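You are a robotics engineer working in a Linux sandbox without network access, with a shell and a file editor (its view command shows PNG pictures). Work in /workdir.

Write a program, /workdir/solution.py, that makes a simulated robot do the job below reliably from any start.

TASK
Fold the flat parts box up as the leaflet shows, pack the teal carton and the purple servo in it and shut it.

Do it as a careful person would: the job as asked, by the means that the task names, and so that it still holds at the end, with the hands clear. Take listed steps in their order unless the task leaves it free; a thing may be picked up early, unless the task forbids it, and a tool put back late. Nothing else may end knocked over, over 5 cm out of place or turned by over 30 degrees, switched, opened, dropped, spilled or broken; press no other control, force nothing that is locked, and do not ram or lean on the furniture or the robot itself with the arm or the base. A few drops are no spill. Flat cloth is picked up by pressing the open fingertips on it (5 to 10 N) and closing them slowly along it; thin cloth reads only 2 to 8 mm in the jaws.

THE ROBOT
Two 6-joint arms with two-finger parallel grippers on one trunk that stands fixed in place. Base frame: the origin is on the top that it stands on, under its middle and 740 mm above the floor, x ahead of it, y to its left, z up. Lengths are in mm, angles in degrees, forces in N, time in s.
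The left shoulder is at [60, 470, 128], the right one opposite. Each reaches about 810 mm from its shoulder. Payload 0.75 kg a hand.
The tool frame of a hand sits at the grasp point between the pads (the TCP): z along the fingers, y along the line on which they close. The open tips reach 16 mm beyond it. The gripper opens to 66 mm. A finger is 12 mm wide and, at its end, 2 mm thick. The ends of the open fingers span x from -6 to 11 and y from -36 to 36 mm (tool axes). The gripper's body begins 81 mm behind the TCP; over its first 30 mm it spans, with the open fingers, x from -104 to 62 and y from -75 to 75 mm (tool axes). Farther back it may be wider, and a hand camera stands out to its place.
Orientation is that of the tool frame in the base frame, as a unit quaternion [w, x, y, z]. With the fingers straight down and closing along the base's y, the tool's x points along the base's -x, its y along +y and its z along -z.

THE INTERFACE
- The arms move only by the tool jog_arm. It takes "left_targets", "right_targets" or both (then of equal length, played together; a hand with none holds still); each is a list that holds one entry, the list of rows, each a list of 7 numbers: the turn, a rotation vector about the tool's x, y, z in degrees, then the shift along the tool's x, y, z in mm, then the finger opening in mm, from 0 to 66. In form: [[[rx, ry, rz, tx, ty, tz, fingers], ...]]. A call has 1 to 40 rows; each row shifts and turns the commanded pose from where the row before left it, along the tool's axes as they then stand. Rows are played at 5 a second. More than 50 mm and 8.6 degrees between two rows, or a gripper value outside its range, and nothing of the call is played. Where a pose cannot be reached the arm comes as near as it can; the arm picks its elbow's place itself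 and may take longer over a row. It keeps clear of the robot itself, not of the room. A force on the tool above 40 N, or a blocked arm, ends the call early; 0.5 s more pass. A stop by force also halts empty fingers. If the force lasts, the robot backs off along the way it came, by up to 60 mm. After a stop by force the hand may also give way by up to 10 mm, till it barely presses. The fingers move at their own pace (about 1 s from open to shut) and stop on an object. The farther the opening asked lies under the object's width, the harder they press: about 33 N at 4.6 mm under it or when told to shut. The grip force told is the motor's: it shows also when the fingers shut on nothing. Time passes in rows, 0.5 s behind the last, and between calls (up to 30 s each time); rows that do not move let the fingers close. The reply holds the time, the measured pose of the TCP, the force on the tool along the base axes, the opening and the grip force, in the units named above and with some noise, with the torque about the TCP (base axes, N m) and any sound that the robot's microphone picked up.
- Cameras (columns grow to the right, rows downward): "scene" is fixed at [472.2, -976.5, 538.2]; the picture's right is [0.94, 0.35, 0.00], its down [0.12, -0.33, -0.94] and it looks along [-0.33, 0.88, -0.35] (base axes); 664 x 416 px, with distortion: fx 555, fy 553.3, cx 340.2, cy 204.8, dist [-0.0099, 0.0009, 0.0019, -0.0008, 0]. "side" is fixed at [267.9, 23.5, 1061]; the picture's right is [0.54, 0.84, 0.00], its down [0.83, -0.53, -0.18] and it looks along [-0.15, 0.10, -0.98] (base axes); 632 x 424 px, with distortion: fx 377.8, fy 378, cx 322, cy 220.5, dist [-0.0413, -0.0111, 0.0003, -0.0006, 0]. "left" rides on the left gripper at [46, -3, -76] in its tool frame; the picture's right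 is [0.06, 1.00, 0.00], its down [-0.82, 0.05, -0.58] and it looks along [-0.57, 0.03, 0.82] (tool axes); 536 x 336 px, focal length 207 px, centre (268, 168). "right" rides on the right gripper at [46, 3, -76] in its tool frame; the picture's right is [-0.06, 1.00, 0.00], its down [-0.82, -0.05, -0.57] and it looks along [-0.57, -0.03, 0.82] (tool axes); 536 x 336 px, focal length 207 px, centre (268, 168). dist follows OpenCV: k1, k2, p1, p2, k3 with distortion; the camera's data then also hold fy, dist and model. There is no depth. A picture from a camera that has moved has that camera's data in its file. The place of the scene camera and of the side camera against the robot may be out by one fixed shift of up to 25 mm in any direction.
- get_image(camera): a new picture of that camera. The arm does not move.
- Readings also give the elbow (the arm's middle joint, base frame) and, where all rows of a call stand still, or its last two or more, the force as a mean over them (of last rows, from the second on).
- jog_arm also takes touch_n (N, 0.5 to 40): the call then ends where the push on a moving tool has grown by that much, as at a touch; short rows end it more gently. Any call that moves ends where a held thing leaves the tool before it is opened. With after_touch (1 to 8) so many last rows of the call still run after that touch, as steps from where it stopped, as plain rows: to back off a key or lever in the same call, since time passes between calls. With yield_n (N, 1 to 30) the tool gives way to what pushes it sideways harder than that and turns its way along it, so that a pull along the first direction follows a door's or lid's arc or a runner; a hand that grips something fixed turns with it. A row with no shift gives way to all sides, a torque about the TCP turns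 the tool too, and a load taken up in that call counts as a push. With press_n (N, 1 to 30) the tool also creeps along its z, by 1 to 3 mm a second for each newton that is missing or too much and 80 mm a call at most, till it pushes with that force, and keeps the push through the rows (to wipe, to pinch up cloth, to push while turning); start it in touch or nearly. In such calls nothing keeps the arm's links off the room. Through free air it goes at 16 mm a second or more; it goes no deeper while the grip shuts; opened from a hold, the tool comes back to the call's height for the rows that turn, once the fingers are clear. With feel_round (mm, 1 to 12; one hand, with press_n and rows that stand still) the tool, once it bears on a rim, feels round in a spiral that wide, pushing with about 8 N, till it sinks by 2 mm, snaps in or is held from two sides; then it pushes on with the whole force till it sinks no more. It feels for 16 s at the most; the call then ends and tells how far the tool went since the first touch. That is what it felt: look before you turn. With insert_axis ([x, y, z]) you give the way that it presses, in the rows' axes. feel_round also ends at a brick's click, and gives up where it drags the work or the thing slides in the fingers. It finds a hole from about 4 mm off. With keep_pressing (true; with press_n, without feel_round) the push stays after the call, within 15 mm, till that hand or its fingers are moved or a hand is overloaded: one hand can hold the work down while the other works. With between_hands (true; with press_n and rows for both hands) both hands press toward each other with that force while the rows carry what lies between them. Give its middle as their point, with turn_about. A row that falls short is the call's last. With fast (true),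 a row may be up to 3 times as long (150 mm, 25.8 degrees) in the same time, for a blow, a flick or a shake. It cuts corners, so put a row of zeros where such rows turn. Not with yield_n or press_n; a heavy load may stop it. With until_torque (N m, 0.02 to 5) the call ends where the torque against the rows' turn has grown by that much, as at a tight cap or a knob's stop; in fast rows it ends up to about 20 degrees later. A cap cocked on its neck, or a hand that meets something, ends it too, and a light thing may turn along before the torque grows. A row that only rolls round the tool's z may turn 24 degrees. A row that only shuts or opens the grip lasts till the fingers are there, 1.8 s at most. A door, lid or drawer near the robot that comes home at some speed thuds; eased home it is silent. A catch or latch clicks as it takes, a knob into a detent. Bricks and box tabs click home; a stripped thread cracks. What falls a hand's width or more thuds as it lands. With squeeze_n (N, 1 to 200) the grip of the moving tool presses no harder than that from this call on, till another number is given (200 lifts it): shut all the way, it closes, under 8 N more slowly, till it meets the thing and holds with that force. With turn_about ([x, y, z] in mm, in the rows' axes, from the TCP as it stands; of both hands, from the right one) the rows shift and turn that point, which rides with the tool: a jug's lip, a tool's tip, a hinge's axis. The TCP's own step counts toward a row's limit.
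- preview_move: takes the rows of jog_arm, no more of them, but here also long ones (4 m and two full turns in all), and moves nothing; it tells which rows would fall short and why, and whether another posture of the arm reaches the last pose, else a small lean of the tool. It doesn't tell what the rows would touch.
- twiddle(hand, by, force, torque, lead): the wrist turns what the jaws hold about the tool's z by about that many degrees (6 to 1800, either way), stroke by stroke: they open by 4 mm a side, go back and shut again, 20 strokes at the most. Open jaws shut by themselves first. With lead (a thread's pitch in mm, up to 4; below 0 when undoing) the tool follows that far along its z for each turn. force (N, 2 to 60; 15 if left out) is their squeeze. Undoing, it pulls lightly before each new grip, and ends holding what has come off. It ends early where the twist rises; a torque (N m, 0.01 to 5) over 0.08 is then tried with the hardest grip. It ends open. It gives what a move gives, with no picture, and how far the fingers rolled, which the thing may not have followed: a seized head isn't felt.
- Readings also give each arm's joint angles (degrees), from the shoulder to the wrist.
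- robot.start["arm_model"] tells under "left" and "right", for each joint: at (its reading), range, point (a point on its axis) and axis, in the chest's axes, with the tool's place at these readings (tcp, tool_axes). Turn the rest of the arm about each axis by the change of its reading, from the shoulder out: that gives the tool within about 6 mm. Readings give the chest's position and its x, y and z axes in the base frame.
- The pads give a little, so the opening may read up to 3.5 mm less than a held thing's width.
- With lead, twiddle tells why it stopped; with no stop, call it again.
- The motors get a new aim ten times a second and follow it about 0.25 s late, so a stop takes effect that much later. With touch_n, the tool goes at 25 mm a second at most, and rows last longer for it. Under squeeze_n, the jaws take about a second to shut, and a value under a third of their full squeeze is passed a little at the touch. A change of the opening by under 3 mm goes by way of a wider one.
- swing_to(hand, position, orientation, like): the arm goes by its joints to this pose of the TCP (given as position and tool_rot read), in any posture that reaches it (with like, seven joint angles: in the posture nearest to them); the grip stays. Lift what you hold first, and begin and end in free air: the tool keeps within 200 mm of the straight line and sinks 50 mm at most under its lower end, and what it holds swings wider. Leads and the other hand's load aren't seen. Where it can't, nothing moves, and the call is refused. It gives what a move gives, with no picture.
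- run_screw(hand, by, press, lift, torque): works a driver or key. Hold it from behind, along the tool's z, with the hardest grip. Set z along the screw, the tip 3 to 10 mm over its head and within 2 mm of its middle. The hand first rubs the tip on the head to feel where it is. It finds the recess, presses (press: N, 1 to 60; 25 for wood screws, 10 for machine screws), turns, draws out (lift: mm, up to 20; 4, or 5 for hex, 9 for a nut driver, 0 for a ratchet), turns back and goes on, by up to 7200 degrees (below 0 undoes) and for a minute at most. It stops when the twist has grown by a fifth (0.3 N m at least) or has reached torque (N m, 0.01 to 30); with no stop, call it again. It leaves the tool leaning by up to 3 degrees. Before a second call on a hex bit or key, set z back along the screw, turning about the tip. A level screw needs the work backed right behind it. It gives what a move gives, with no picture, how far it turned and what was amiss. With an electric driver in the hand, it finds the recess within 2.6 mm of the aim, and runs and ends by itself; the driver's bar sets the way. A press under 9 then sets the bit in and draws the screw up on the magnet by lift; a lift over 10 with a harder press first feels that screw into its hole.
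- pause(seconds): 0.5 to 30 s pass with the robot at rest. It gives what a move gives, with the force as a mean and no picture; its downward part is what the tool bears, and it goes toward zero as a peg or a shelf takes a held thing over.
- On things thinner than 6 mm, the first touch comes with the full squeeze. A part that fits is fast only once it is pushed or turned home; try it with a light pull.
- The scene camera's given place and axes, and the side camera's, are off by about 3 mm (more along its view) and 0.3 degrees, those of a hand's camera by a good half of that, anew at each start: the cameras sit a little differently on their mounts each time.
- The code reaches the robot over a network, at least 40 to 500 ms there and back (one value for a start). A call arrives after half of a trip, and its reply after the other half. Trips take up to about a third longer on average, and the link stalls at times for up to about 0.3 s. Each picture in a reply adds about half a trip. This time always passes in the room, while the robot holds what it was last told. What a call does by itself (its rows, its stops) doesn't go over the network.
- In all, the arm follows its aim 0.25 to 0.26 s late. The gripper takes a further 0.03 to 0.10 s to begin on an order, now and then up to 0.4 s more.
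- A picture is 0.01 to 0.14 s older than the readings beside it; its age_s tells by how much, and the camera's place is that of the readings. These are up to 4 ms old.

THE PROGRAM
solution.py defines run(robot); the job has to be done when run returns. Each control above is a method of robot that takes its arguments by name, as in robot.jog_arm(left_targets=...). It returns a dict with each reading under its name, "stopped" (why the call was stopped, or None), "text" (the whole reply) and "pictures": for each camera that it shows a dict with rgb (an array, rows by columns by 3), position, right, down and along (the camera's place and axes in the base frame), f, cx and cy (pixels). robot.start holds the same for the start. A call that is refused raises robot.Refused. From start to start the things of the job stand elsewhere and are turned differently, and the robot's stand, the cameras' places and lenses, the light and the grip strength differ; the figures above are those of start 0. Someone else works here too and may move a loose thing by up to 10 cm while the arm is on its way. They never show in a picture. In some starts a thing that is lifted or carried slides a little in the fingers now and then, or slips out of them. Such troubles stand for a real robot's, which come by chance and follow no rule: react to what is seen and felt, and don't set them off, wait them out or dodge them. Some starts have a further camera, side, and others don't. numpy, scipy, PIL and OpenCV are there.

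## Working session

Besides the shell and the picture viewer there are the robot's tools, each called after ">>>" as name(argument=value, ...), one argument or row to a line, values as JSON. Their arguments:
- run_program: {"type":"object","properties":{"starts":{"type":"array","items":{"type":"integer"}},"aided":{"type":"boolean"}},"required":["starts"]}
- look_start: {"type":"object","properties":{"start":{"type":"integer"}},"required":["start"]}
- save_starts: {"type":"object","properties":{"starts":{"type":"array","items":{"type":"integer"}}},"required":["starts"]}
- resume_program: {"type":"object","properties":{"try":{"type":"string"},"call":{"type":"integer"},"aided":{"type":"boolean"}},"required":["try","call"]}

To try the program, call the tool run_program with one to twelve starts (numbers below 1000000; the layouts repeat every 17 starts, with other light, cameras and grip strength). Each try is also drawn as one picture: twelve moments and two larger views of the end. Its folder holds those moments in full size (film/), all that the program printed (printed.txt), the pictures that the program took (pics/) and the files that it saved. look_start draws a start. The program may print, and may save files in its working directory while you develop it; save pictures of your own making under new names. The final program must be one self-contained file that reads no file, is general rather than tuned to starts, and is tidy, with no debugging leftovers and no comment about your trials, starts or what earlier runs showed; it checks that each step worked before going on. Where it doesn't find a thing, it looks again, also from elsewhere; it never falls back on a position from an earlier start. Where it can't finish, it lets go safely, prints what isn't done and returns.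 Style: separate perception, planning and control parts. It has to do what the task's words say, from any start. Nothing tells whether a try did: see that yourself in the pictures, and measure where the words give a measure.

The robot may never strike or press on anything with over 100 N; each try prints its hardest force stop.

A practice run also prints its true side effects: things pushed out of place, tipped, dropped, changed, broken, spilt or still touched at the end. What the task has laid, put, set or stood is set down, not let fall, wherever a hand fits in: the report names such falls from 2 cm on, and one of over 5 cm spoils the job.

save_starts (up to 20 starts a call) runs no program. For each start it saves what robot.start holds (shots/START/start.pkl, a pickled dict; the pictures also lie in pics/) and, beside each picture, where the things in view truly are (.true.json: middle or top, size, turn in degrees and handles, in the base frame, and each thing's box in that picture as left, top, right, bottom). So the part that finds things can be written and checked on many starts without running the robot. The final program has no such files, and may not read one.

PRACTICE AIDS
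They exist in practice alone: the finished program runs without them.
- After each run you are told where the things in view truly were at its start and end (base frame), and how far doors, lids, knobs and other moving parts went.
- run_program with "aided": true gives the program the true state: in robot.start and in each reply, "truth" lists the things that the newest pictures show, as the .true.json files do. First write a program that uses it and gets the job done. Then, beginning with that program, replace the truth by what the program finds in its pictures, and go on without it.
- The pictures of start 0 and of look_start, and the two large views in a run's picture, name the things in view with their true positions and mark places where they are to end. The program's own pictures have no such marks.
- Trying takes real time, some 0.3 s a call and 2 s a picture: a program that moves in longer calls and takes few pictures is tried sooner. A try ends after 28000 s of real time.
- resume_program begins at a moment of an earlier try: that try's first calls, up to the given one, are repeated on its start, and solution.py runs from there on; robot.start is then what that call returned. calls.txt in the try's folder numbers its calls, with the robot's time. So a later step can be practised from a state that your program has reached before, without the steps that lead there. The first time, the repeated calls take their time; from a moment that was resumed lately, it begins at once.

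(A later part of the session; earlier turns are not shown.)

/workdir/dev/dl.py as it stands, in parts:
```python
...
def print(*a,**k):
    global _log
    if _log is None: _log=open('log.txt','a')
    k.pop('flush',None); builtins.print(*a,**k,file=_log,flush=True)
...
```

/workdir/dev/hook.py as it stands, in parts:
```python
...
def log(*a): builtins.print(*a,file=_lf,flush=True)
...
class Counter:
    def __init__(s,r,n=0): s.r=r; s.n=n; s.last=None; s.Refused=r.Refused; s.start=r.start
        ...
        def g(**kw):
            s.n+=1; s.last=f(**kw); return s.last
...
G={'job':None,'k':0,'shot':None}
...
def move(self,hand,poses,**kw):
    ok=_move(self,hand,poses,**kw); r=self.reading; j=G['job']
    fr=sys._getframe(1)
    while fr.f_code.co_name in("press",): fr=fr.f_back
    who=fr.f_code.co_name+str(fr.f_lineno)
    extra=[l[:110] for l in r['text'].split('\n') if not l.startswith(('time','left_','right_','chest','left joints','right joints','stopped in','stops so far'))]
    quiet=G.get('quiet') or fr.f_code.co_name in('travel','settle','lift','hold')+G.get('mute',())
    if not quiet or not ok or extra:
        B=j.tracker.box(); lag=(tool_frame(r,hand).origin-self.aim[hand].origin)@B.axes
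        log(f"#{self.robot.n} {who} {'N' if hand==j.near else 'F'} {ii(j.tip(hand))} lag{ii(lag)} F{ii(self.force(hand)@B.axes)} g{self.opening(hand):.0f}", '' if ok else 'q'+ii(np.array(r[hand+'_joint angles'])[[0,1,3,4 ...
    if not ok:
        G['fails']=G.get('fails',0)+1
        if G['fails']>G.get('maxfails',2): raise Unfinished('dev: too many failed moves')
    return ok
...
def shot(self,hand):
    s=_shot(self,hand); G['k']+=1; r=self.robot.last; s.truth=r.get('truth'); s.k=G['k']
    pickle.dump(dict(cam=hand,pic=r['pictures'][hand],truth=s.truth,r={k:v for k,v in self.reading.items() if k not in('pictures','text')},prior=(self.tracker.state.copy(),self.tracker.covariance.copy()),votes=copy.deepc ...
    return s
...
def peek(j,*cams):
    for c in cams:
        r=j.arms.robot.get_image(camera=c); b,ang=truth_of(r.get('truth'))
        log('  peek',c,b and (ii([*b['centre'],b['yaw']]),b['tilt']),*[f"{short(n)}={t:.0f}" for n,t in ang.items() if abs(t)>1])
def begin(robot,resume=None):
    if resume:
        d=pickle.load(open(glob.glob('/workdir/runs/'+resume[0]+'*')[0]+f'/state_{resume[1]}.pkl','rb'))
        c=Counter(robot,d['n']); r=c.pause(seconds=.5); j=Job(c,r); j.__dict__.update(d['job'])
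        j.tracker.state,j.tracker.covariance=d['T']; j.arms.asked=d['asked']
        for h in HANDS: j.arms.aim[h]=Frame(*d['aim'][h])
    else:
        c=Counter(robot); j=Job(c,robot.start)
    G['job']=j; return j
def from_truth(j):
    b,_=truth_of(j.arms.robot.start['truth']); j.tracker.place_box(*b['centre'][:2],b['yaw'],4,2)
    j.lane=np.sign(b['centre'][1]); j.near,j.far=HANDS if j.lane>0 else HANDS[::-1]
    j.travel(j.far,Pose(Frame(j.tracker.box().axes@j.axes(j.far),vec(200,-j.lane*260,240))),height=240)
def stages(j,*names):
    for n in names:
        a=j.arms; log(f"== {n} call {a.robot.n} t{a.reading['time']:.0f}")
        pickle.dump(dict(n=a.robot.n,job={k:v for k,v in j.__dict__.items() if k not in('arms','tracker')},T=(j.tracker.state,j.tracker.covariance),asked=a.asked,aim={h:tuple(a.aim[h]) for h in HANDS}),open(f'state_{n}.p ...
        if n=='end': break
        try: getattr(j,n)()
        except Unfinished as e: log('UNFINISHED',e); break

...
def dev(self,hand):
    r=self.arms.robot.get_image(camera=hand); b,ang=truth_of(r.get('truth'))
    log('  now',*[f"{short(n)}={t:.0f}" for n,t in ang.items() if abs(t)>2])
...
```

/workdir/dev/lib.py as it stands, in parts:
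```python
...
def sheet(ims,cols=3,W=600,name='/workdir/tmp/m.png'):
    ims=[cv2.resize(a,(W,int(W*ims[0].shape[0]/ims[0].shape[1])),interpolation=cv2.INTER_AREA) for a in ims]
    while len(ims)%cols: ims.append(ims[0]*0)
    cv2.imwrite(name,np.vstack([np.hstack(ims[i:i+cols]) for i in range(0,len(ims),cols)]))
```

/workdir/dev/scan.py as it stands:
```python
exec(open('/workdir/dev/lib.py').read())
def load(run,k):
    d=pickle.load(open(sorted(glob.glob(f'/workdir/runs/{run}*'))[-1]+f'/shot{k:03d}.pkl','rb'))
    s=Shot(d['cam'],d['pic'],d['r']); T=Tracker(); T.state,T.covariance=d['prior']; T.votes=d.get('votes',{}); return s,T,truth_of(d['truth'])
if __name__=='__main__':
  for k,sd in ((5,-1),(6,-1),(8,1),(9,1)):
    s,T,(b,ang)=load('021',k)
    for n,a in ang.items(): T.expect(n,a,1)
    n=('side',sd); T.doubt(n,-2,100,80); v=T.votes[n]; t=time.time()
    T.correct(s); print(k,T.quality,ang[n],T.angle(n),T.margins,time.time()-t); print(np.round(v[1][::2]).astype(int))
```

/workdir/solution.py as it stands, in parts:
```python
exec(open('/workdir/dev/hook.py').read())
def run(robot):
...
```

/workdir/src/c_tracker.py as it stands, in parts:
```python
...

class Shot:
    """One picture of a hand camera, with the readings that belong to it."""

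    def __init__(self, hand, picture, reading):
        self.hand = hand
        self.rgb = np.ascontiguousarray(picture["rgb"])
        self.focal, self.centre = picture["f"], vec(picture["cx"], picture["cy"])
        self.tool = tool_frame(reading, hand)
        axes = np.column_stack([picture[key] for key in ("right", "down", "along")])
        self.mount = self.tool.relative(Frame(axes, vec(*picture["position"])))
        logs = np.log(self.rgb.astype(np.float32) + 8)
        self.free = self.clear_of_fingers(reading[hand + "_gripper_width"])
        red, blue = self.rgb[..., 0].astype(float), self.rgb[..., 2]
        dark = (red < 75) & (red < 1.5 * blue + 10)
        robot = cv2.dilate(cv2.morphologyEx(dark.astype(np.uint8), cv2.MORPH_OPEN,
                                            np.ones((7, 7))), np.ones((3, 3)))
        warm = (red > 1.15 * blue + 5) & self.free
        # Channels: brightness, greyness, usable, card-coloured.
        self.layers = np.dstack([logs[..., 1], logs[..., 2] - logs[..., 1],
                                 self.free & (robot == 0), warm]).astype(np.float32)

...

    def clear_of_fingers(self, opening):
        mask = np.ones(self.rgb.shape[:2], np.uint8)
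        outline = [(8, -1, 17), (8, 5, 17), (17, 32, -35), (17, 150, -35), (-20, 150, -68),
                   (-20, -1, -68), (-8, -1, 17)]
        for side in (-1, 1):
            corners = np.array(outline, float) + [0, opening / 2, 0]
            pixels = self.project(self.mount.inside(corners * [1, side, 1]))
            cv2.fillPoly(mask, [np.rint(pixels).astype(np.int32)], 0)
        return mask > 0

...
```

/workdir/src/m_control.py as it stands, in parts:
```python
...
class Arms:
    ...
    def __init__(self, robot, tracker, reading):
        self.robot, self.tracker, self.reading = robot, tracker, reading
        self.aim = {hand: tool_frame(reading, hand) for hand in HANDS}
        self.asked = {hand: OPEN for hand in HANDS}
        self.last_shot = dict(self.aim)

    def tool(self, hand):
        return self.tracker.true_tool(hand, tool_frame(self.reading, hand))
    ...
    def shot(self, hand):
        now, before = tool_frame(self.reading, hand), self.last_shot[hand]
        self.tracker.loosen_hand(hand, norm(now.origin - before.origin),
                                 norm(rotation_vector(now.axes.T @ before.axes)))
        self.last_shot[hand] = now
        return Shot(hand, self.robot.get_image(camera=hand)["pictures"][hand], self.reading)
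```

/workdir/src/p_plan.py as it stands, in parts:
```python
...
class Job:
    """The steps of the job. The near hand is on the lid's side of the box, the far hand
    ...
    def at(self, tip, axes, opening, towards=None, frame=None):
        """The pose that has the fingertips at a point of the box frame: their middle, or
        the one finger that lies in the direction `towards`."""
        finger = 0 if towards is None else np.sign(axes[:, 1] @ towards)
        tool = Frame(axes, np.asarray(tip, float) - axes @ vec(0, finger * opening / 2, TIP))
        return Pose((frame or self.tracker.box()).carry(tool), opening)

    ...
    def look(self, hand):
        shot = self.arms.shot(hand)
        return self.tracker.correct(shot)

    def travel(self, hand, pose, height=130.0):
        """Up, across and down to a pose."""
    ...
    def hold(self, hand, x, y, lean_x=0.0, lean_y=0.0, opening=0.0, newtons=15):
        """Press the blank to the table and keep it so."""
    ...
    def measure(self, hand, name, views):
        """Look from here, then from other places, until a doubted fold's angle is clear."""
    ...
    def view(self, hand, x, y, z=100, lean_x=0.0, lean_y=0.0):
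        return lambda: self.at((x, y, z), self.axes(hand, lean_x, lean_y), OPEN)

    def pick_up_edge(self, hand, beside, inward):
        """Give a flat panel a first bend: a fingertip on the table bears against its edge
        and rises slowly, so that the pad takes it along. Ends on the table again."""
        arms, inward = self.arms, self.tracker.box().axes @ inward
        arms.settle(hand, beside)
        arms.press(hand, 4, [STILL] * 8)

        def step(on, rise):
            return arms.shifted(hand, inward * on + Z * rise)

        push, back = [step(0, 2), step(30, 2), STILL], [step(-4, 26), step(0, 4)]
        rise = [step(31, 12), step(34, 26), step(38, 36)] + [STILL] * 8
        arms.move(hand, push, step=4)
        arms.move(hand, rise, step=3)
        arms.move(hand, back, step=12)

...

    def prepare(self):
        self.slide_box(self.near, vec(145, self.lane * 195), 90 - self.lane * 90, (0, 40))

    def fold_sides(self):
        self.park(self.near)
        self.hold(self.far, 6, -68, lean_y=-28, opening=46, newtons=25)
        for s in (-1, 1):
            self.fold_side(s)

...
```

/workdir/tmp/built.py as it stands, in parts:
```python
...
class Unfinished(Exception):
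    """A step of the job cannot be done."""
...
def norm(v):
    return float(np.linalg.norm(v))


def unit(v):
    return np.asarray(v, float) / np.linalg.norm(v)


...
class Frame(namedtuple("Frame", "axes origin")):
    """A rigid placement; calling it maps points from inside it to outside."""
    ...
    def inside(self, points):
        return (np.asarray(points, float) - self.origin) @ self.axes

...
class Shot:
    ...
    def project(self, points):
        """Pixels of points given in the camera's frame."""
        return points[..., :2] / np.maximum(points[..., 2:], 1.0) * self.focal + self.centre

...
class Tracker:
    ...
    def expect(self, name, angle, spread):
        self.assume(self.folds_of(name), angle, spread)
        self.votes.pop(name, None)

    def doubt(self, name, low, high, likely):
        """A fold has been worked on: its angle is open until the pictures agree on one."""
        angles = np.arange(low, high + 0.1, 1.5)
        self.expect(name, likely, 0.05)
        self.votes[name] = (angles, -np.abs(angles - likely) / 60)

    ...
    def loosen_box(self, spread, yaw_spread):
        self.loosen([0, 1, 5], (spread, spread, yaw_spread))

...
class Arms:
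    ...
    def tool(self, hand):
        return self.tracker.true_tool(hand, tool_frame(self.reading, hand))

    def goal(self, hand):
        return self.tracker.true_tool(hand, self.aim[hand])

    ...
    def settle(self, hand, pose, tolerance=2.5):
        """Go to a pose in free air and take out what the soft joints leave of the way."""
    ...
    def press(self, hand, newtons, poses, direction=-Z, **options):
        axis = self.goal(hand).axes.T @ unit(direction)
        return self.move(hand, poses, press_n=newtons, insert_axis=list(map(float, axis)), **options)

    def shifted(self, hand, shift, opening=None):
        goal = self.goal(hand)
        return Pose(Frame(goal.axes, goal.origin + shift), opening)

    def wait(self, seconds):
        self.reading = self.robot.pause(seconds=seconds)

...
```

```bash
cd /workdir; cat > tmp/tips.py <<'E'
exec(open('/workdir/dev/scan.py').read().split("if __name__")[0])
ims=[]
for run,k in(('028_start12',1),('028_start12',3),('028_start4',1),('028_start4',3),('026_start12',11),('026_start4',24)):
    s,T,_=load(run,k); row=[]
    for sd in(-1,1):
        P=s.project(s.mount.inside(np.array([(6,sd*33,15.5),(-6,sd*33,15.5),(6,sd*35,15.5),(6,sd*33,0),(-6,sd*33,-20)])))
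        c=np.rint(P[0]).astype(int); a=cv2.resize(s.rgb[c[1]-14:c[1]+36,c[0]-20:c[0]+20,::-1],None,fx=6,fy=6,interpolation=cv2.INTER_CUBIC)
        for p in P: cv2.circle(a,tuple(((p-c+[20,14])*6).astype(int)),3,(0,0,255),-1)
        row.append(a)
    ims.append(np.hstack(row))
sheet(ims,3,480)
E
python3 tmp/tips.py
```

```text
(no output)
```

View /workdir/tmp/m.png

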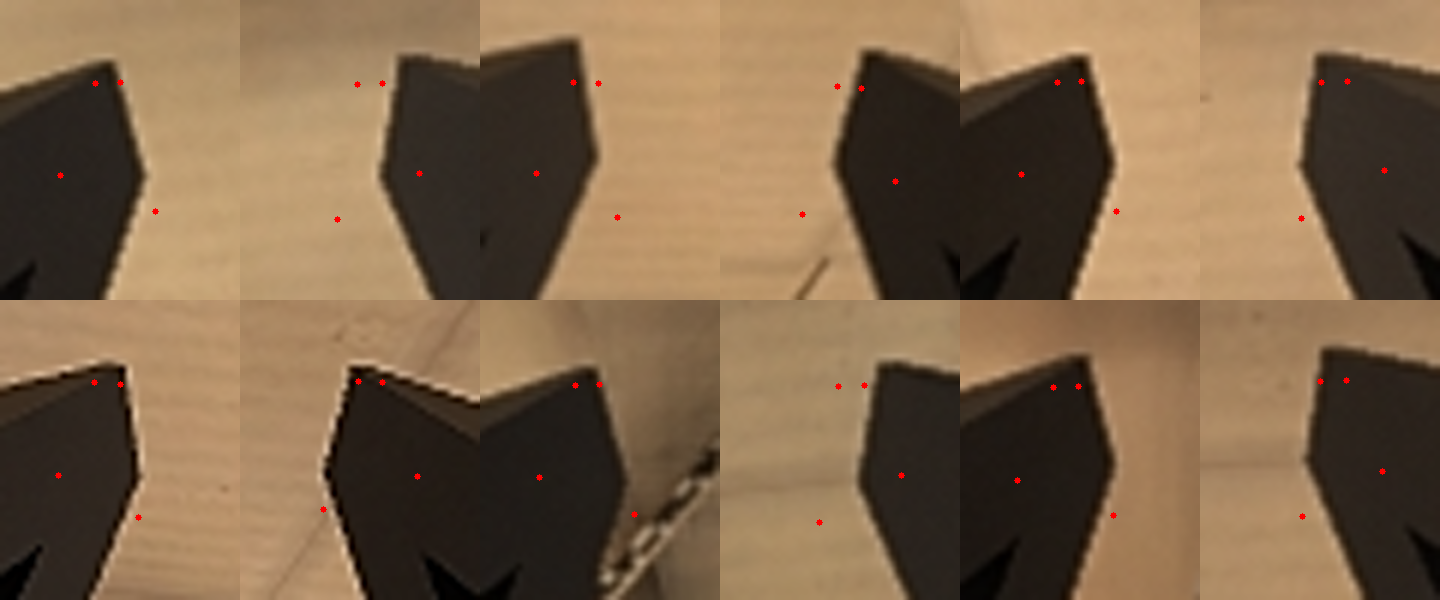

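```bash
cd /workdir; python3 - <<'E'
p='src/c_tracker.py'; s=open(p).read()
s=s.replace('''    def __init__(self, hand, picture, reading):
        self.hand = hand''','''    def __init__(self, hand, picture, reading, mount_errors):
        self.hand = hand''')
s=s.replace('''        logs = np.log(self.rgb''','''        error = self.mount_error(reading[hand + "_gripper_width"])
        if error is not None:
            mount_errors.append(error)
        if mount_errors:
            self.mount = Frame(self.mount.axes, self.mount.origin + np.median(mount_errors, 0))
        logs = np.log(self.rgb''')
s=s.replace('''    def clear_of_fingers(self''','''    def mount_error(self, opening):
        """How far the camera sits from its given place, told by the open fingers' corners."""
        if opening < OPEN - 1.5:
            return None
        rows, sums = [], []
        for side in (-1, 1):
            corner = vec(CORNER[0], side * CORNER[1], TIP)
            left, top = np.rint(self.project(self.mount.inside(corner))).astype(int) - 18
            patch = cv2.resize(self.rgb[top:top + 36, left:left + 36, 0], None, fx=4, fy=4)
            finger, ground = np.percentile(patch, [10, 70])
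            if np.percentile(patch[:12], 5) < 0.75 * ground or ground < 2 * finger:
                return None
            down, across = np.nonzero(patch < (finger + ground) / 2)
            apex = np.argmin(down + 0.7 * side * across)
            pixel = vec(left + (across[apex] + 0.5) / 4, top + (down[apex] + 0.5) / 4)
            ray = self.mount.axes @ unit([*((pixel - self.centre) / self.focal), 1])
            rows.append(np.eye(3) - np.outer(ray, ray))
            sums.append(rows[-1] @ (corner - self.mount.origin))
        error = np.linalg.lstsq(np.vstack(rows), np.concatenate(sums), rcond=None)[0]
        fits = norm(np.vstack(rows) @ error - np.concatenate(sums)) < 1.0
        return error if fits and norm(error) < 9 else None

    def clear_of_fingers(self''')
s=s.replace('''class Shot:''','''CORNER = (8.0, 33.5)  # tool x and y of the fingertip corner that the hand camera sees


class Shot:''')
open(p,'w').write(s)
p='src/m_control.py'; s=open(p).read()
s=s.replace('''        self.last_shot = dict(self.aim)
''','''        self.last_shot = dict(self.aim)
        self.mount_errors = {hand: [] for hand in HANDS}
''').replace('''        return Shot(hand, self.robot.get_image(camera=hand)["pictures"][hand], self.reading)''','''        picture = self.robot.get_image(camera=hand)["pictures"][hand]
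        return Shot(hand, picture, self.reading, self.mount_errors[hand])''')
open(p,'w').write(s)
p='dev/scan.py'; s=open(p).read()
s=s.replace("Shot(d['cam'],d['pic'],d['r'])","Shot(d['cam'],d['pic'],d['r'],d.get('me',[]))")
open(p,'w').write(s)
p='dev/hook.py'; s=open(p).read()
s=s.replace("votes=copy.deepcopy(self.tracker.votes))","votes=copy.deepcopy(self.tracker.votes),me=list(self.mount_errors[hand]))")
s=s.replace("asked=a.asked,","asked=a.asked,me=a.mount_errors,").replace("j.arms.asked=d['asked']","j.arms.asked=d['asked']; j.arms.mount_errors=d['me']")
open(p,'w').write(s)
E
cat > tmp/tips.py <<'E'
exec(open('/workdir/dev/scan.py').read().split("if __name__")[0])
E=[]
for k in range(17):
    d=pickle.load(open(f'/workdir/shots/{k}/start.pkl','rb'))
    for h in HANDS:
        me=[]; Shot(h,d['pictures'][h],d,me); E+=me
E=np.array(E); print(len(E),E.mean(0),E.std(0))
for run in('028_start12','028_start4'):
    me=[]
    for k in range(1,14):
        d=pickle.load(open(f'/workdir/runs/{run}/shot{k:03d}.pkl','rb'))
        if d['cam']=='right': Shot(d['cam'],d['pic'],d['r'],me)
    print(len(me),np.median(me,0),np.std(me,0))
E
python3 tmp/tips.py
```

```text
13 [ 0.4 -0.7 -1.1] [1.6 0.9 2.8]
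12 [-1.3 -1.2  3.2] [0.2 0.2 0.2]
12 [ 1.1 -0.2 -3.2] [0.2 0.2 0.2]
```

```bash
cd /workdir; python3 - <<'E'
p='src/p_plan.py'; s=open(p).read()
a=s.index("    def pick_up_edge("); b=s.index("    def prepare(self")
s=s[:a]+'''    def pick_up_edge(self, hand, beside, inward, height=25):
        """Give a flat panel a first bend: a fingertip on the table bears against its edge
        and rises slowly, so that the pad takes it along. Tells how high it got."""
        arms, inward = self.arms, self.tracker.box().axes @ inward
        arms.settle(hand, beside)
        arms.press(hand, 4, [STILL] * 8)
        table, away = arms.tool(hand).origin[2], arms.shifted(hand, Z * 30 - inward * 2)
        arms.move(hand, [arms.shifted(hand, Z * 2), arms.shifted(hand, inward * 32 + Z * 2), STILL], step=4)
        reached = 0.0
        for _ in range(20):
            arms.move(hand, [arms.shifted(hand, inward * 0.7 + Z * 3)], step=1.6)
            if (arms.goal(hand).origin - arms.tool(hand).origin) @ inward < 5:
                break
            reached = arms.tool(hand).origin[2] - table
            if reached > height:
                arms.wait(1)
                break
        arms.move(hand, [away, STILL], step=15, free=True)
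        self.tracker.loosen_box(7, 2)
        return reached

    def fold_side(self, s):
        hand, name, y = self.near, ("side", s), -35

        def finger(x, z, lean=7, opening=OPEN):
            return self.at((s * x, y, z), self.axes(hand, s * lean), opening, s * X)

        def on_side(angle, lean, opening):
            return finger(SIDE_X + 44 * cos(angle) + 1.5 * sin(angle), 1.5 + 44 * sin(angle), lean, opening)

        waiting = self.view(hand, s * 110, 50)
        for _ in range(4):
            self.travel(hand, waiting(), height=100)
            self.travel(hand, finger(SIDE_EDGE + 6, 30), height=100)
            self.look(hand)
            for _ in range(5):
                if self.tracker.angle(name) >= 5:
                    break
                reached = self.pick_up_edge(hand, finger(SIDE_EDGE + 6, 7), -s * X)
                self.tracker.expect(name, max(0.0, 0.6 * reached - 7), 2)
                self.look(hand)
            self.arms.move(hand, [finger(SIDE_EDGE + 6, 1), finger(137, 3, 12), finger(130, 16, 16),
                                  finger(120, 28, 20), finger(109, 37, 20)], step=4, turn_step=2)
            self.tracker.loosen_box(4, 1)
            self.tracker.doubt(name, -2, 100, 70)
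            self.look(hand)
            self.arms.move(hand, [on_side(90, 20, 48), on_side(105, 25, 34), on_side(120, 25, 24),
                                  on_side(134, 25, 20), on_side(149, 25, 20)] + [STILL] * 20, step=8)
            self.arms.move(hand, [on_side(110, 25, 20), on_side(80, 25, 24), finger(125, 55, 20, 40),
                                  finger(150, 100, 15), STILL], step=20)
            self.tracker.loosen_box(3, 1)
            self.tracker.doubt(name, -2, 100, 80)
            angle = self.measure(hand, name, [self.view(hand, s * 130, 50), self.view(hand, s * 20, 50)])
            self.travel(hand, waiting(), height=100)
            if angle > 72:
                return
        raise Unfinished("a side could not be folded up")

    def fold_ear(self, s, t):
        """One fingertip swings the ear round. It works low, so that the side stays up."""
        hand, name, peak = self.near, ("ear", s, t), 152

        def finger(angle, z=19, radius=46):
            gap = 1.5 + 6 * abs(sin(angle)) + 4 * max(0, -cos(angle))
            x = 95 - radius * sin(angle) + gap * cos(angle)
            y = EAR_Y + radius * cos(angle) + gap * sin(angle)
            axes = self.axes(hand, s * max(16 * cos(angle), -4), -4 * t * cos(angle))
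            return self.at((s * x, t * y, z), axes, 36, s * X)

        for attempt in range(4):
            start = self.tracker.angle(name) - 24
            self.travel(hand, Pose(finger(start, 85).frame, OPEN), height=90)
            self.look(hand)
            self.arms.move(hand, [finger(start, 80), STILL, finger(start, 16), STILL], step=20)
            self.arms.move(hand, [finger(a) for a in np.arange(start, peak, 10)] + [finger(peak)]
                           + [STILL] * 18, step=10)
            self.dev(hand)
            self.arms.move(hand, [finger(a) for a in (130, 110, 90, 70)]
                           + [finger(70, 70), Pose(finger(70, 100).frame, OPEN), STILL], step=20)
            self.tracker.loosen_box(3, 1)
            self.tracker.doubt(name, -2, 120, 85)
            angle = self.measure(hand, name, [self.view(hand, s * 40, t * 78 + 20), self.view(hand, s * 90, t * 78 - 30)])
            if angle > 80:
                return
            peak += min(8, 88 - angle)
        raise Unfinished("an ear could not be turned in")

'''+s[b:]
s=s.replace("self.hold(self.far, 6, -68","self.hold(self.far, 4, -68")
open(p,'w').write(s)
p='dev/hook.py'; s=open(p).read()
s+='''
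_pick=Job.pick_up_edge
def pick(self,*a,**k):
    r=_pick(self,*a,**k); log(f'  picked {r:.0f}'); return r
Job.pick_up_edge=pick
'''
s=s.replace("G.get('maxfails',2)","G.get('maxfails',1)")
s=s.replace("vec(200,-j.lane*260,240)).","vec(200,-j.lane*260,240)).").replace("    j.travel(j.far,Pose(Frame(j.tracker.box().axes@j.axes(j.far),vec(200,-j.lane*260,240))),height=240)","    g=j.arms.goal(j.far); j.arms.move(j.far,[Pose(Frame(g.axes,vec(220,-j.lane*260,220)))],free=True)")
open(p,'w').write(s)
E
cat > solution.py <<'E'
exec(open('/workdir/dev/hook.py').read())
def run(robot):
    G['cheat']=1; G['mute']=('pick_up_edge','slide_box')
    j=begin(robot); from_truth(j)
    stages(j,'prepare','fold_sides','fold_back_ears','fold_front_ears','end'); peek(j,'scene')
E
```

```text
(no output)
```

>>> run_program(
  starts=[12,4],
  aided=true,
)

```text
start 12: the program ran to its end; ended at 235 s after 123 calls; force stops 1, the hardest at 42 N; side effects: post box right front ear is still touched; post box left back ear is still touched; picture: runs/029_start12/film.png
truly, at the start (base frame, mm): flat parts box middle [150.0, -128.0, 2.0], turned 172.0 degrees; teal carton middle [18.0, 239.0, 8.0], turned 15.0 degrees; flat parts box inside top [150.0, -130.0, 3.0], turned 172.0 degrees; purple servo middle [119.0, 213.0, 10.0], turned -28.0 degrees; red t-shirt middle [337.0, 247.0, 40.0]; flat parts box left side middle [270.0, -146.0, 2.0], turned to 0.0 degrees (shut 90.0, open 0.0); box leaflet middle [475.0, -232.0, 133.0], turned -89.0 degrees; flat parts box left front ear middle [285.0, -40.0, 2.0], turned to -0.0 degrees (shut 90.0, open 0.0); white basket middle [325.0, 265.0, 30.0], turned -90.0 degrees; flat parts box left back ear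 middle [254.0, -253.0, 2.0], turned to 0.0 degrees (shut 90.0, open 0.0); flat parts box front wall middle [167.0, -19.0, 2.0], turned to -0.0 degrees (shut 90.0, open 0.0); flat parts box wall top middle [171.0, 13.0, 2.0], turned to -0.0 degrees (shut 90.0, open 0.0); flat parts box inner wall middle [176.0, 45.0, 2.0], turned to -0.0 degrees (shut 90.0, open 0.0); flat parts box back wall middle [134.0, -238.0, 2.0], turned to -0.0 degrees (shut 90.0, open 0.0); flat parts box left lid wing middle [226.0, -362.0, 2.0], turned to 0.0 degrees (shut 90.0, open 0.0); flat parts box right side middle [31.0, -111.0, 2.0], turned to -0.0 degrees (shut 90.0, open 0.0)
truly, at the end (base frame, mm): flat parts box middle [149.0, -137.0, 2.0], turned -156.0 degrees; teal carton middle [18.0, 239.0, 8.0], turned 15.0 degrees; flat parts box inside top [150.0, -138.0, 3.0], turned -156.0 degrees; purple servo middle [119.0, 213.0, 10.0], turned -28.0 degrees; flat parts box left back ear middle [242.0, -174.0, 36.0], turned to 102.4 degrees (shut 90.0, open 0.0); flat parts box back wall middle [194.0, -238.0, 2.0], turned to 0.0 degrees (shut 90.0, open 0.0); flat parts box right side middle [60.0, -177.0, 30.0], turned to 77.6 degrees (shut 90.0, open 0.0); flat parts box left side middle [238.0, -97.0, 30.0], turned to 77.7 degrees (shut 90.0, open 0.0); flat parts box front wall middle [104.0, -36.0, 2.0], turned to 0.1 degrees (shut 90.0, open 0.0); flat parts box right back ear middle [104.0, -275.0, 30.0], turned to -0.9 degrees (shut 90.0, open 0.0); flat parts box lid middle [238.0, -334.0, 2.0], turned to -0.0 degrees (shut 90.0, open 0.0); flat parts box right front ear middle [16.0, -78.0, 30.0], turned to 1.1 degrees (shut 90.0, open 0.0); flat parts box wall top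 middle [90.0, -6.0, 2.0], turned to -0.1 degrees (shut 90.0, open 0.0); flat parts box left front ear middle [194.0, 2.0, 30.0], turned to -0.5 degrees (shut 90.0, open 0.0); flat parts box left lid wing middle [339.0, -292.0, 2.0], turned to 0.1 degrees (shut 90.0, open 0.0); flat parts box inner wall middle [77.0, 23.0, 2.0], turned to -0.0 degrees (shut 90.0, open 0.0)
truly, parts that move: flat parts box left side turns from 90 (shut) to 0 (open) degrees: 0 at the start, 0 to 139.8 on the way, 77.7 at the end; flat parts box left front ear turns from 90 (shut) to 0 (open) degrees: -0 at the start, -10.3 to -0 on the way, -0.5 at the end; flat parts box left back ear turns from 90 (shut) to 0 (open) degrees: 0 at the start, -10.3 to 135.4 on the way, 102.4 at the end; flat parts box front wall turns from 90 (shut) to 0 (open) degrees: -0 at the start, -0 to 0.9 on the way, 0.1 at the end; flat parts box wall top turns from 90 (shut) to 0 (open) degrees: -0 at the start, -0.1 to -0 on the way, -0.1 at the end; flat parts box inner wall turns from 90 (shut) to 0 (open) degrees: -0 at the start, -0 to -0 on the way, -0 at the end; flat parts box back wall turns from 90 (shut) to 0 (open) degrees: -0 at the start, -0.3 to 0.1 on the way, 0 at the end; flat parts box left lid wing turns from 90 (shut) to 0 (open) degrees: 0 at the start, 0 to 0.1 on the way, 0.1 at the end

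start 4: the program ran to its end; ended at 183 s after 110 calls; force stops 1, the hardest at 40 N; side effects: post box left back ear is still touched; picture: runs/029_start4/film.png
truly, at the start (base frame, mm): flat parts box middle [182.0, -202.0, 2.0], turned -176.0 degrees; teal carton middle [59.0, 181.0, 8.0], turned -84.0 degrees; flat parts box inside top [182.0, -204.0, 3.0], turned -176.0 degrees; purple servo middle [138.0, 244.0, 10.0], turned -82.0 degrees; flat parts box left front ear middle [294.0, -86.0, 2.0], turned to -0.0 degrees (shut 90.0, open 0.0); red t-shirt middle [337.0, 247.0, 40.0]; flat parts box inner wall middle [169.0, -27.0, 2.0], turned to -0.0 degrees (shut 90.0, open 0.0); box leaflet middle [470.0, -198.0, 133.0], turned -81.0 degrees; flat parts box wall top middle [172.0, -59.0, 2.0], turned to -0.0 degrees (shut 90.0, open 0.0); white basket middle [325.0, 265.0, 30.0], turned -90.0 degrees; flat parts box front wall middle [174.0, -91.0, 2.0], turned to -0.0 degrees (shut 90.0, open 0.0); flat parts box left side middle [303.0, -193.0, 2.0], turned to 0.0 degrees (shut 90.0, open 0.0); flat parts box left back ear middle [310.0, -300.0, 2.0], turned to 0.0 degrees (shut 90.0, open 0.0); flat parts box back wall middle [191.0, -312.0, 2.0], turned to -0.0 degrees (shut 90.0, open 0.0); flat parts box left lid wing middle [308.0, -413.0, 2.0], turned to 0.0 degrees (shut 90.0, open 0.0); flat parts box lid middle [198.0, -418.0, 2.0], turned to 0.0 degrees (shut 90.0, open 0.0)
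truly, at the end (base frame, mm): flat parts box middle [117.0, -124.0, 2.0], turned -153.0 degrees; teal carton middle [59.0, 181.0, 8.0], turned -84.0 degrees; flat parts box inside top [118.0, -126.0, 3.0], turned -153.0 degrees; purple servo middle [138.0, 244.0, 10.0], turned -82.0 degrees; flat parts box left back ear middle [216.0, -163.0, 37.0], turned to 87.5 degrees (shut 90.0, open 0.0); flat parts box back wall middle [167.0, -223.0, 2.0], turned to -0.0 degrees (shut 90.0, open 0.0); flat parts box left side middle [205.0, -79.0, 30.0], turned to 75.9 degrees (shut 90.0, open 0.0); flat parts box right side middle [30.0, -168.0, 30.0], turned to 77.7 degrees (shut 90.0, open 0.0); flat parts box front wall middle [67.0, -25.0, 2.0], turned to -0.0 degrees (shut 90.0, open 0.0); flat parts box lid middle [215.0, -317.0, 2.0], turned to 0.0 degrees (shut 90.0, open 0.0); flat parts box left lid wing middle [314.0, -270.0, 2.0], turned to 0.1 degrees (shut 90.0, open 0.0); flat parts box right back ear middle [79.0, -264.0, 30.0], turned to -0.7 degrees (shut 90.0, open 0.0); flat parts box left front ear middle [157.0, 17.0, 30.0], turned to -0.6 degrees (shut 90.0, open 0.0); flat parts box wall top middle [52.0, 3.0, 2.0], turned to 0.4 degrees (shut 90.0, open 0.0); flat parts box right front ear middle [-18.0, -72.0, 30.0], turned to 0.4 degrees (shut 90.0, open 0.0); flat parts box inner wall middle [38.0, 32.0, 2.0], turned to -0.0 degrees (shut 90.0, open 0.0)
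truly, parts that move: flat parts box left front ear turns from 90 (shut) to 0 (open) degrees: -0 at the start, -7.4 to -0 on the way, -0.6 at the end; flat parts box inner wall turns from 90 (shut) to 0 (open) degrees: -0 at the start, -0 to -0 on the way, -0 at the end; flat parts box wall top turns from 90 (shut) to 0 (open) degrees: -0 at the start, -0 to 0.4 on the way, 0.4 at the end; flat parts box front wall turns from 90 (shut) to 0 (open) degrees: -0 at the start, -0 to 0.9 on the way, -0 at the end; flat parts box left side turns from 90 (shut) to 0 (open) degrees: 0 at the start, 0 to 138.4 on the way, 75.9 at the end; flat parts box left back ear turns from 90 (shut) to 0 (open) degrees: 0 at the start, -7.4 to 137.3 on the way, 87.5 at the end; flat parts box back wall turns from 90 (shut) to 0 (open) degrees: -0 at the start, -0.5 to -0 on the way, -0 at the end; flat parts box left lid wing turns from 90 (shut) to 0 (open) degrees: 0 at the start, 0 to 0.1 on the way, 0.1 at the end
```

```bash
cd /workdir; W=150 dev/L
```

```text
/workdir/runs/029_start12
#1 from_truth69 F (-16 -392 205) lag(-1 1 0) F(-6 6 4) g66 
== prepare call 1 t1
 L1r 46/125 (152 -131 173) T(150 -128 172)
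 L2r 58/152 (150 -194 178) T(150 -191 176)
== fold_sides call 9 t15
 L3l 58/136 (151 -193 178) T(150 -191 176)
 L4r 25/54 (150 -201 177) T(152 -205 177)
 picked 26
 L5r 24/54 (140 -210 175) T(141 -211 174) s-=9/8
#37 fold_side785 N (-98 -29 43) lag(-19 6 -5) F(-14 -4 -2) g66 
 L6r 25/61 (138 -213 174) T(137 -213 172) s-=43/43[8]
#39 fold_side790 N (-52 -35 32) lag(-6 1 4) F(-3 2 13) g20 
#40 fold_side792 N (-118 -32 99) lag(-0 3 -9) F(-2 -2 -7) g66 
 L7r 26/65 (137 -213 174) T(137 -214 172) s-=80/79[6]
 L8r 27/61 (141 -214 173) T(137 -214 172)
 picked 22
 L9r 26/60 (155 -215 176) T(152 -214 175) s+=4/6
#61 fold_side785 N (80 -32 43) lag(2 3 -5) F(-0 -1 -7) g66 
 L10r 20/48 (154 -221 175) T(152 -214 175) s+=3/1[0]
#63 fold_side790 N (47 -36 31) lag(2 -1 2) F(1 0 4) g20 
#64 fold_side792 N (120 -32 103) lag(2 3 -6) F(1 -1 -8) g66 
 L11r 25/59 (156 -223 175) T(152 -215 175) s+=3/14[3]
 L12r 26/63 (156 -224 176) T(152 -215 175) s+=3/14[2]
 L13r 50/108 (154 -220 176) T(152 -215 175) s+=3/2[1]
 L14r 29/61 (156 -220 176) T(152 -215 175)
 picked 26
 L15r 28/60 (167 -218 177) T(162 -214 177) s+=12/10
#92 fold_side785 N (89 -36 44) lag(11 -1 -5) F(7 -4 -5) g66 
 L16r 24/56 (167 -220 177) T(163 -214 177) s+=54/56[8]
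#94 fold_side790 N (52 -38 34) lag(7 -3 5) F(6 1 12) g20 
#95 fold_side792 N (119 -32 102) lag(1 2 -6) F(1 -2 -6) g66 
 L17r 30/61 (168 -220 177) T(163 -214 177) s+=78/78[7]
== fold_back_ears call 97 t176
 L18r 77/169 (165 -219 177) T(163 -214 177)
#100 fold_ear817 N (-102 118 24) lag(-2 -1 4) F(-1 -1 4) g36 
#101 fold_ear818 N (-45 61 18) lag(0 0 0) F(-4 -4 -1) g36 q(55 -11 141 -4 49 -38) stopped in row 19 (right hand): the force on the tool passed its lim
 now e-+=135 s-=77 s+=78
#103 fold_ear821 N (-32 102 98) lag(5 1 -4) F(-0 -2 -7) g66 
 L19r 70/167 (167 -220 178) T(164 -212 178) s-=76/79 e-+=72/73[5]
 L20r 74/172 (168 -220 178) T(164 -212 178)
#107 fold_ear817 N (-46 111 22) lag(0 -1 3) F(-1 -1 5) g36 
#108 fold_ear818 N (-51 48 14) lag(3 10 -4) F(5 14 -3) g36 
 now e-+=93 s-=76 s+=78
#110 fold_ear821 N (-33 100 98) lag(3 -0 -4) F(-1 -1 -6) g66 
 L21r 65/156 (163 -183 184) T(157 -173 -175) e-+=72/73[6]
 L22r 69/159 (163 -183 184) T(157 -173 -175)
#114 fold_ear817 N (-48 111 23) lag(-1 -2 4) F(-1 -1 6) g36 
#115 fold_ear818 N (-60 37 19) lag(1 2 1) F(5 4 2) g36 
 now e-+=103 s-=75 s+=78
#117 fold_ear821 N (-35 101 98) lag(2 1 -4) F(-1 -1 -6) g66 
 L23r 48/117 (166 -154 198) T(158 -144 -161) e-+=72/73[4]
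 L24r 54/130 (166 -153 198) T(158 -144 -161)
#121 fold_ear817 N (-50 112 23) lag(-3 -1 4) F(-1 -2 4) g36 
#122 fold_ear818 N (-37 71 18) lag(0 0 0) F(2 8 0) g36 q(59 3 125 -1 51 -49) right hand out of reach, approached as far as the arm can: row 9 (row 9: 
UNFINISHED dev: too many failed moves
 peek scene ('(149 -137 2 -156)', 0) e-+=103 s+=78 s-=78 e+-=1
123 234.5 s get_image
/workdir/runs/029_start4
#1 from_truth69 F (-68 -454 204) lag(1 3 -0) F(-3 7 2) g66 
== prepare call 1 t2
 L1r 42/130 (183 -204 -176) T(182 -202 -176)
 L2r 54/147 (143 -190 183) T(139 -185 -177)
== fold_sides call 8 t14
 L3l 68/142 (140 -190 183) T(139 -185 -177)
 L4r 24/54 (138 -196 183) T(141 -199 -176)
 picked 25
 L5r 23/54 (130 -204 180) T(131 -206 -179) s-=8/8
#36 fold_side785 N (-97 -31 44) lag(-18 4 -4) F(-13 -6 -3) g66 
 L6r 26/63 (127 -208 179) T(125 -209 179) s-=45/46[8]
#38 fold_side790 N (-54 -36 33) lag(-8 -1 5) F(-5 0 10) g20 
#39 fold_side792 N (-117 -36 99) lag(1 -2 -10) F(-0 1 -8) g66 
 L7r 24/62 (126 -208 179) T(125 -209 179) s-=79/79[6]
 L8r 22/57 (130 -211 180) T(126 -209 179)
 picked 19
 L9r 23/54 (147 -212 182) T(144 -209 -178) s+=3/4
 picked 28
 L10r 28/61 (159 -210 184) T(157 -208 -176) s+=13/10
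#79 fold_side785 N (86 -34 44) lag(8 1 -4) F(5 0 -7) g66 
 L11r 24/52 (159 -213 184) T(157 -208 -176) s+=58/60[6]
#81 fold_side790 N (49 -41 33) lag(3 -6 5) F(3 -0 9) g20 
#82 fold_side792 N (117 -34 105) lag(-0 1 -4) F(1 -1 -7) g66 
 L12r 31/65 (159 -213 184) T(157 -208 -176) s+=78/78[7]
== fold_back_ears call 84 t130
 L13r 80/170 (156 -211 184) T(157 -208 -176)
#87 fold_ear817 N (-100 115 24) lag(0 -3 4) F(-1 -1 4) g36 
#88 fold_ear818 N (-45 62 17) lag(0 0 0) F(-5 -2 -1) g36 q(56 -9 140 -3 48 -39) stopped in row 20 (right hand): the force on the tool passed its limit
 now e-+=137 s-=76 s+=78
#90 fold_ear821 N (-32 101 97) lag(4 1 -5) F(1 -1 -7) g66 
 L14r 67/164 (158 -211 185) T(156 -206 -175) s-=74/78 e-+=71/72[5]
 L15r 68/168 (158 -211 185) T(156 -206 -175)
#94 fold_ear817 N (-51 110 22) lag(-3 -3 3) F(-2 -0 6) g36 
#95 fold_ear818 N (-52 46 14) lag(2 8 -4) F(7 12 -4) g36 
 now e-+=92 s-=75 s+=78
#97 fold_ear821 N (-35 100 96) lag(1 -1 -6) F(1 -1 -8) g66 
 L16r 58/147 (145 -170 192) T(141 -165 -168) e-+=71/73[5]
 L17r 65/155 (145 -170 192) T(141 -165 -168)
#101 fold_ear817 N (-50 112 24) lag(-3 -1 4) F(-2 -0 5) g36 
#102 fold_ear818 N (-62 36 19) lag(-1 1 1) F(4 7 -1) g36 
 now e-+=97 s-=73 s+=78
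#104 fold_ear821 N (-35 101 97) lag(1 -0 -5) F(-1 1 -8) g66 
 L18r 44/106 (134 -136 205) T(129 -131 -155) e-+=71/73[4]
 L19r 47/109 (134 -136 205) T(129 -131 -155)
#108 fold_ear817 N (-50 110 24) lag(-3 -3 4) F(-2 0 5) g36 
#109 fold_ear818 N (-39 86 16) lag(0 0 0) F(-11 -2 -3) g36 q(62 4 124 -1 53 -49) right hand out of reach, approached as far as the arm can: row 7 (row
UNFINISHED dev: too many failed moves
 peek scene ('(117 -124 2 -153)', 0) e-+=88 s-=76 s+=78
110 182.5 s get_image
```

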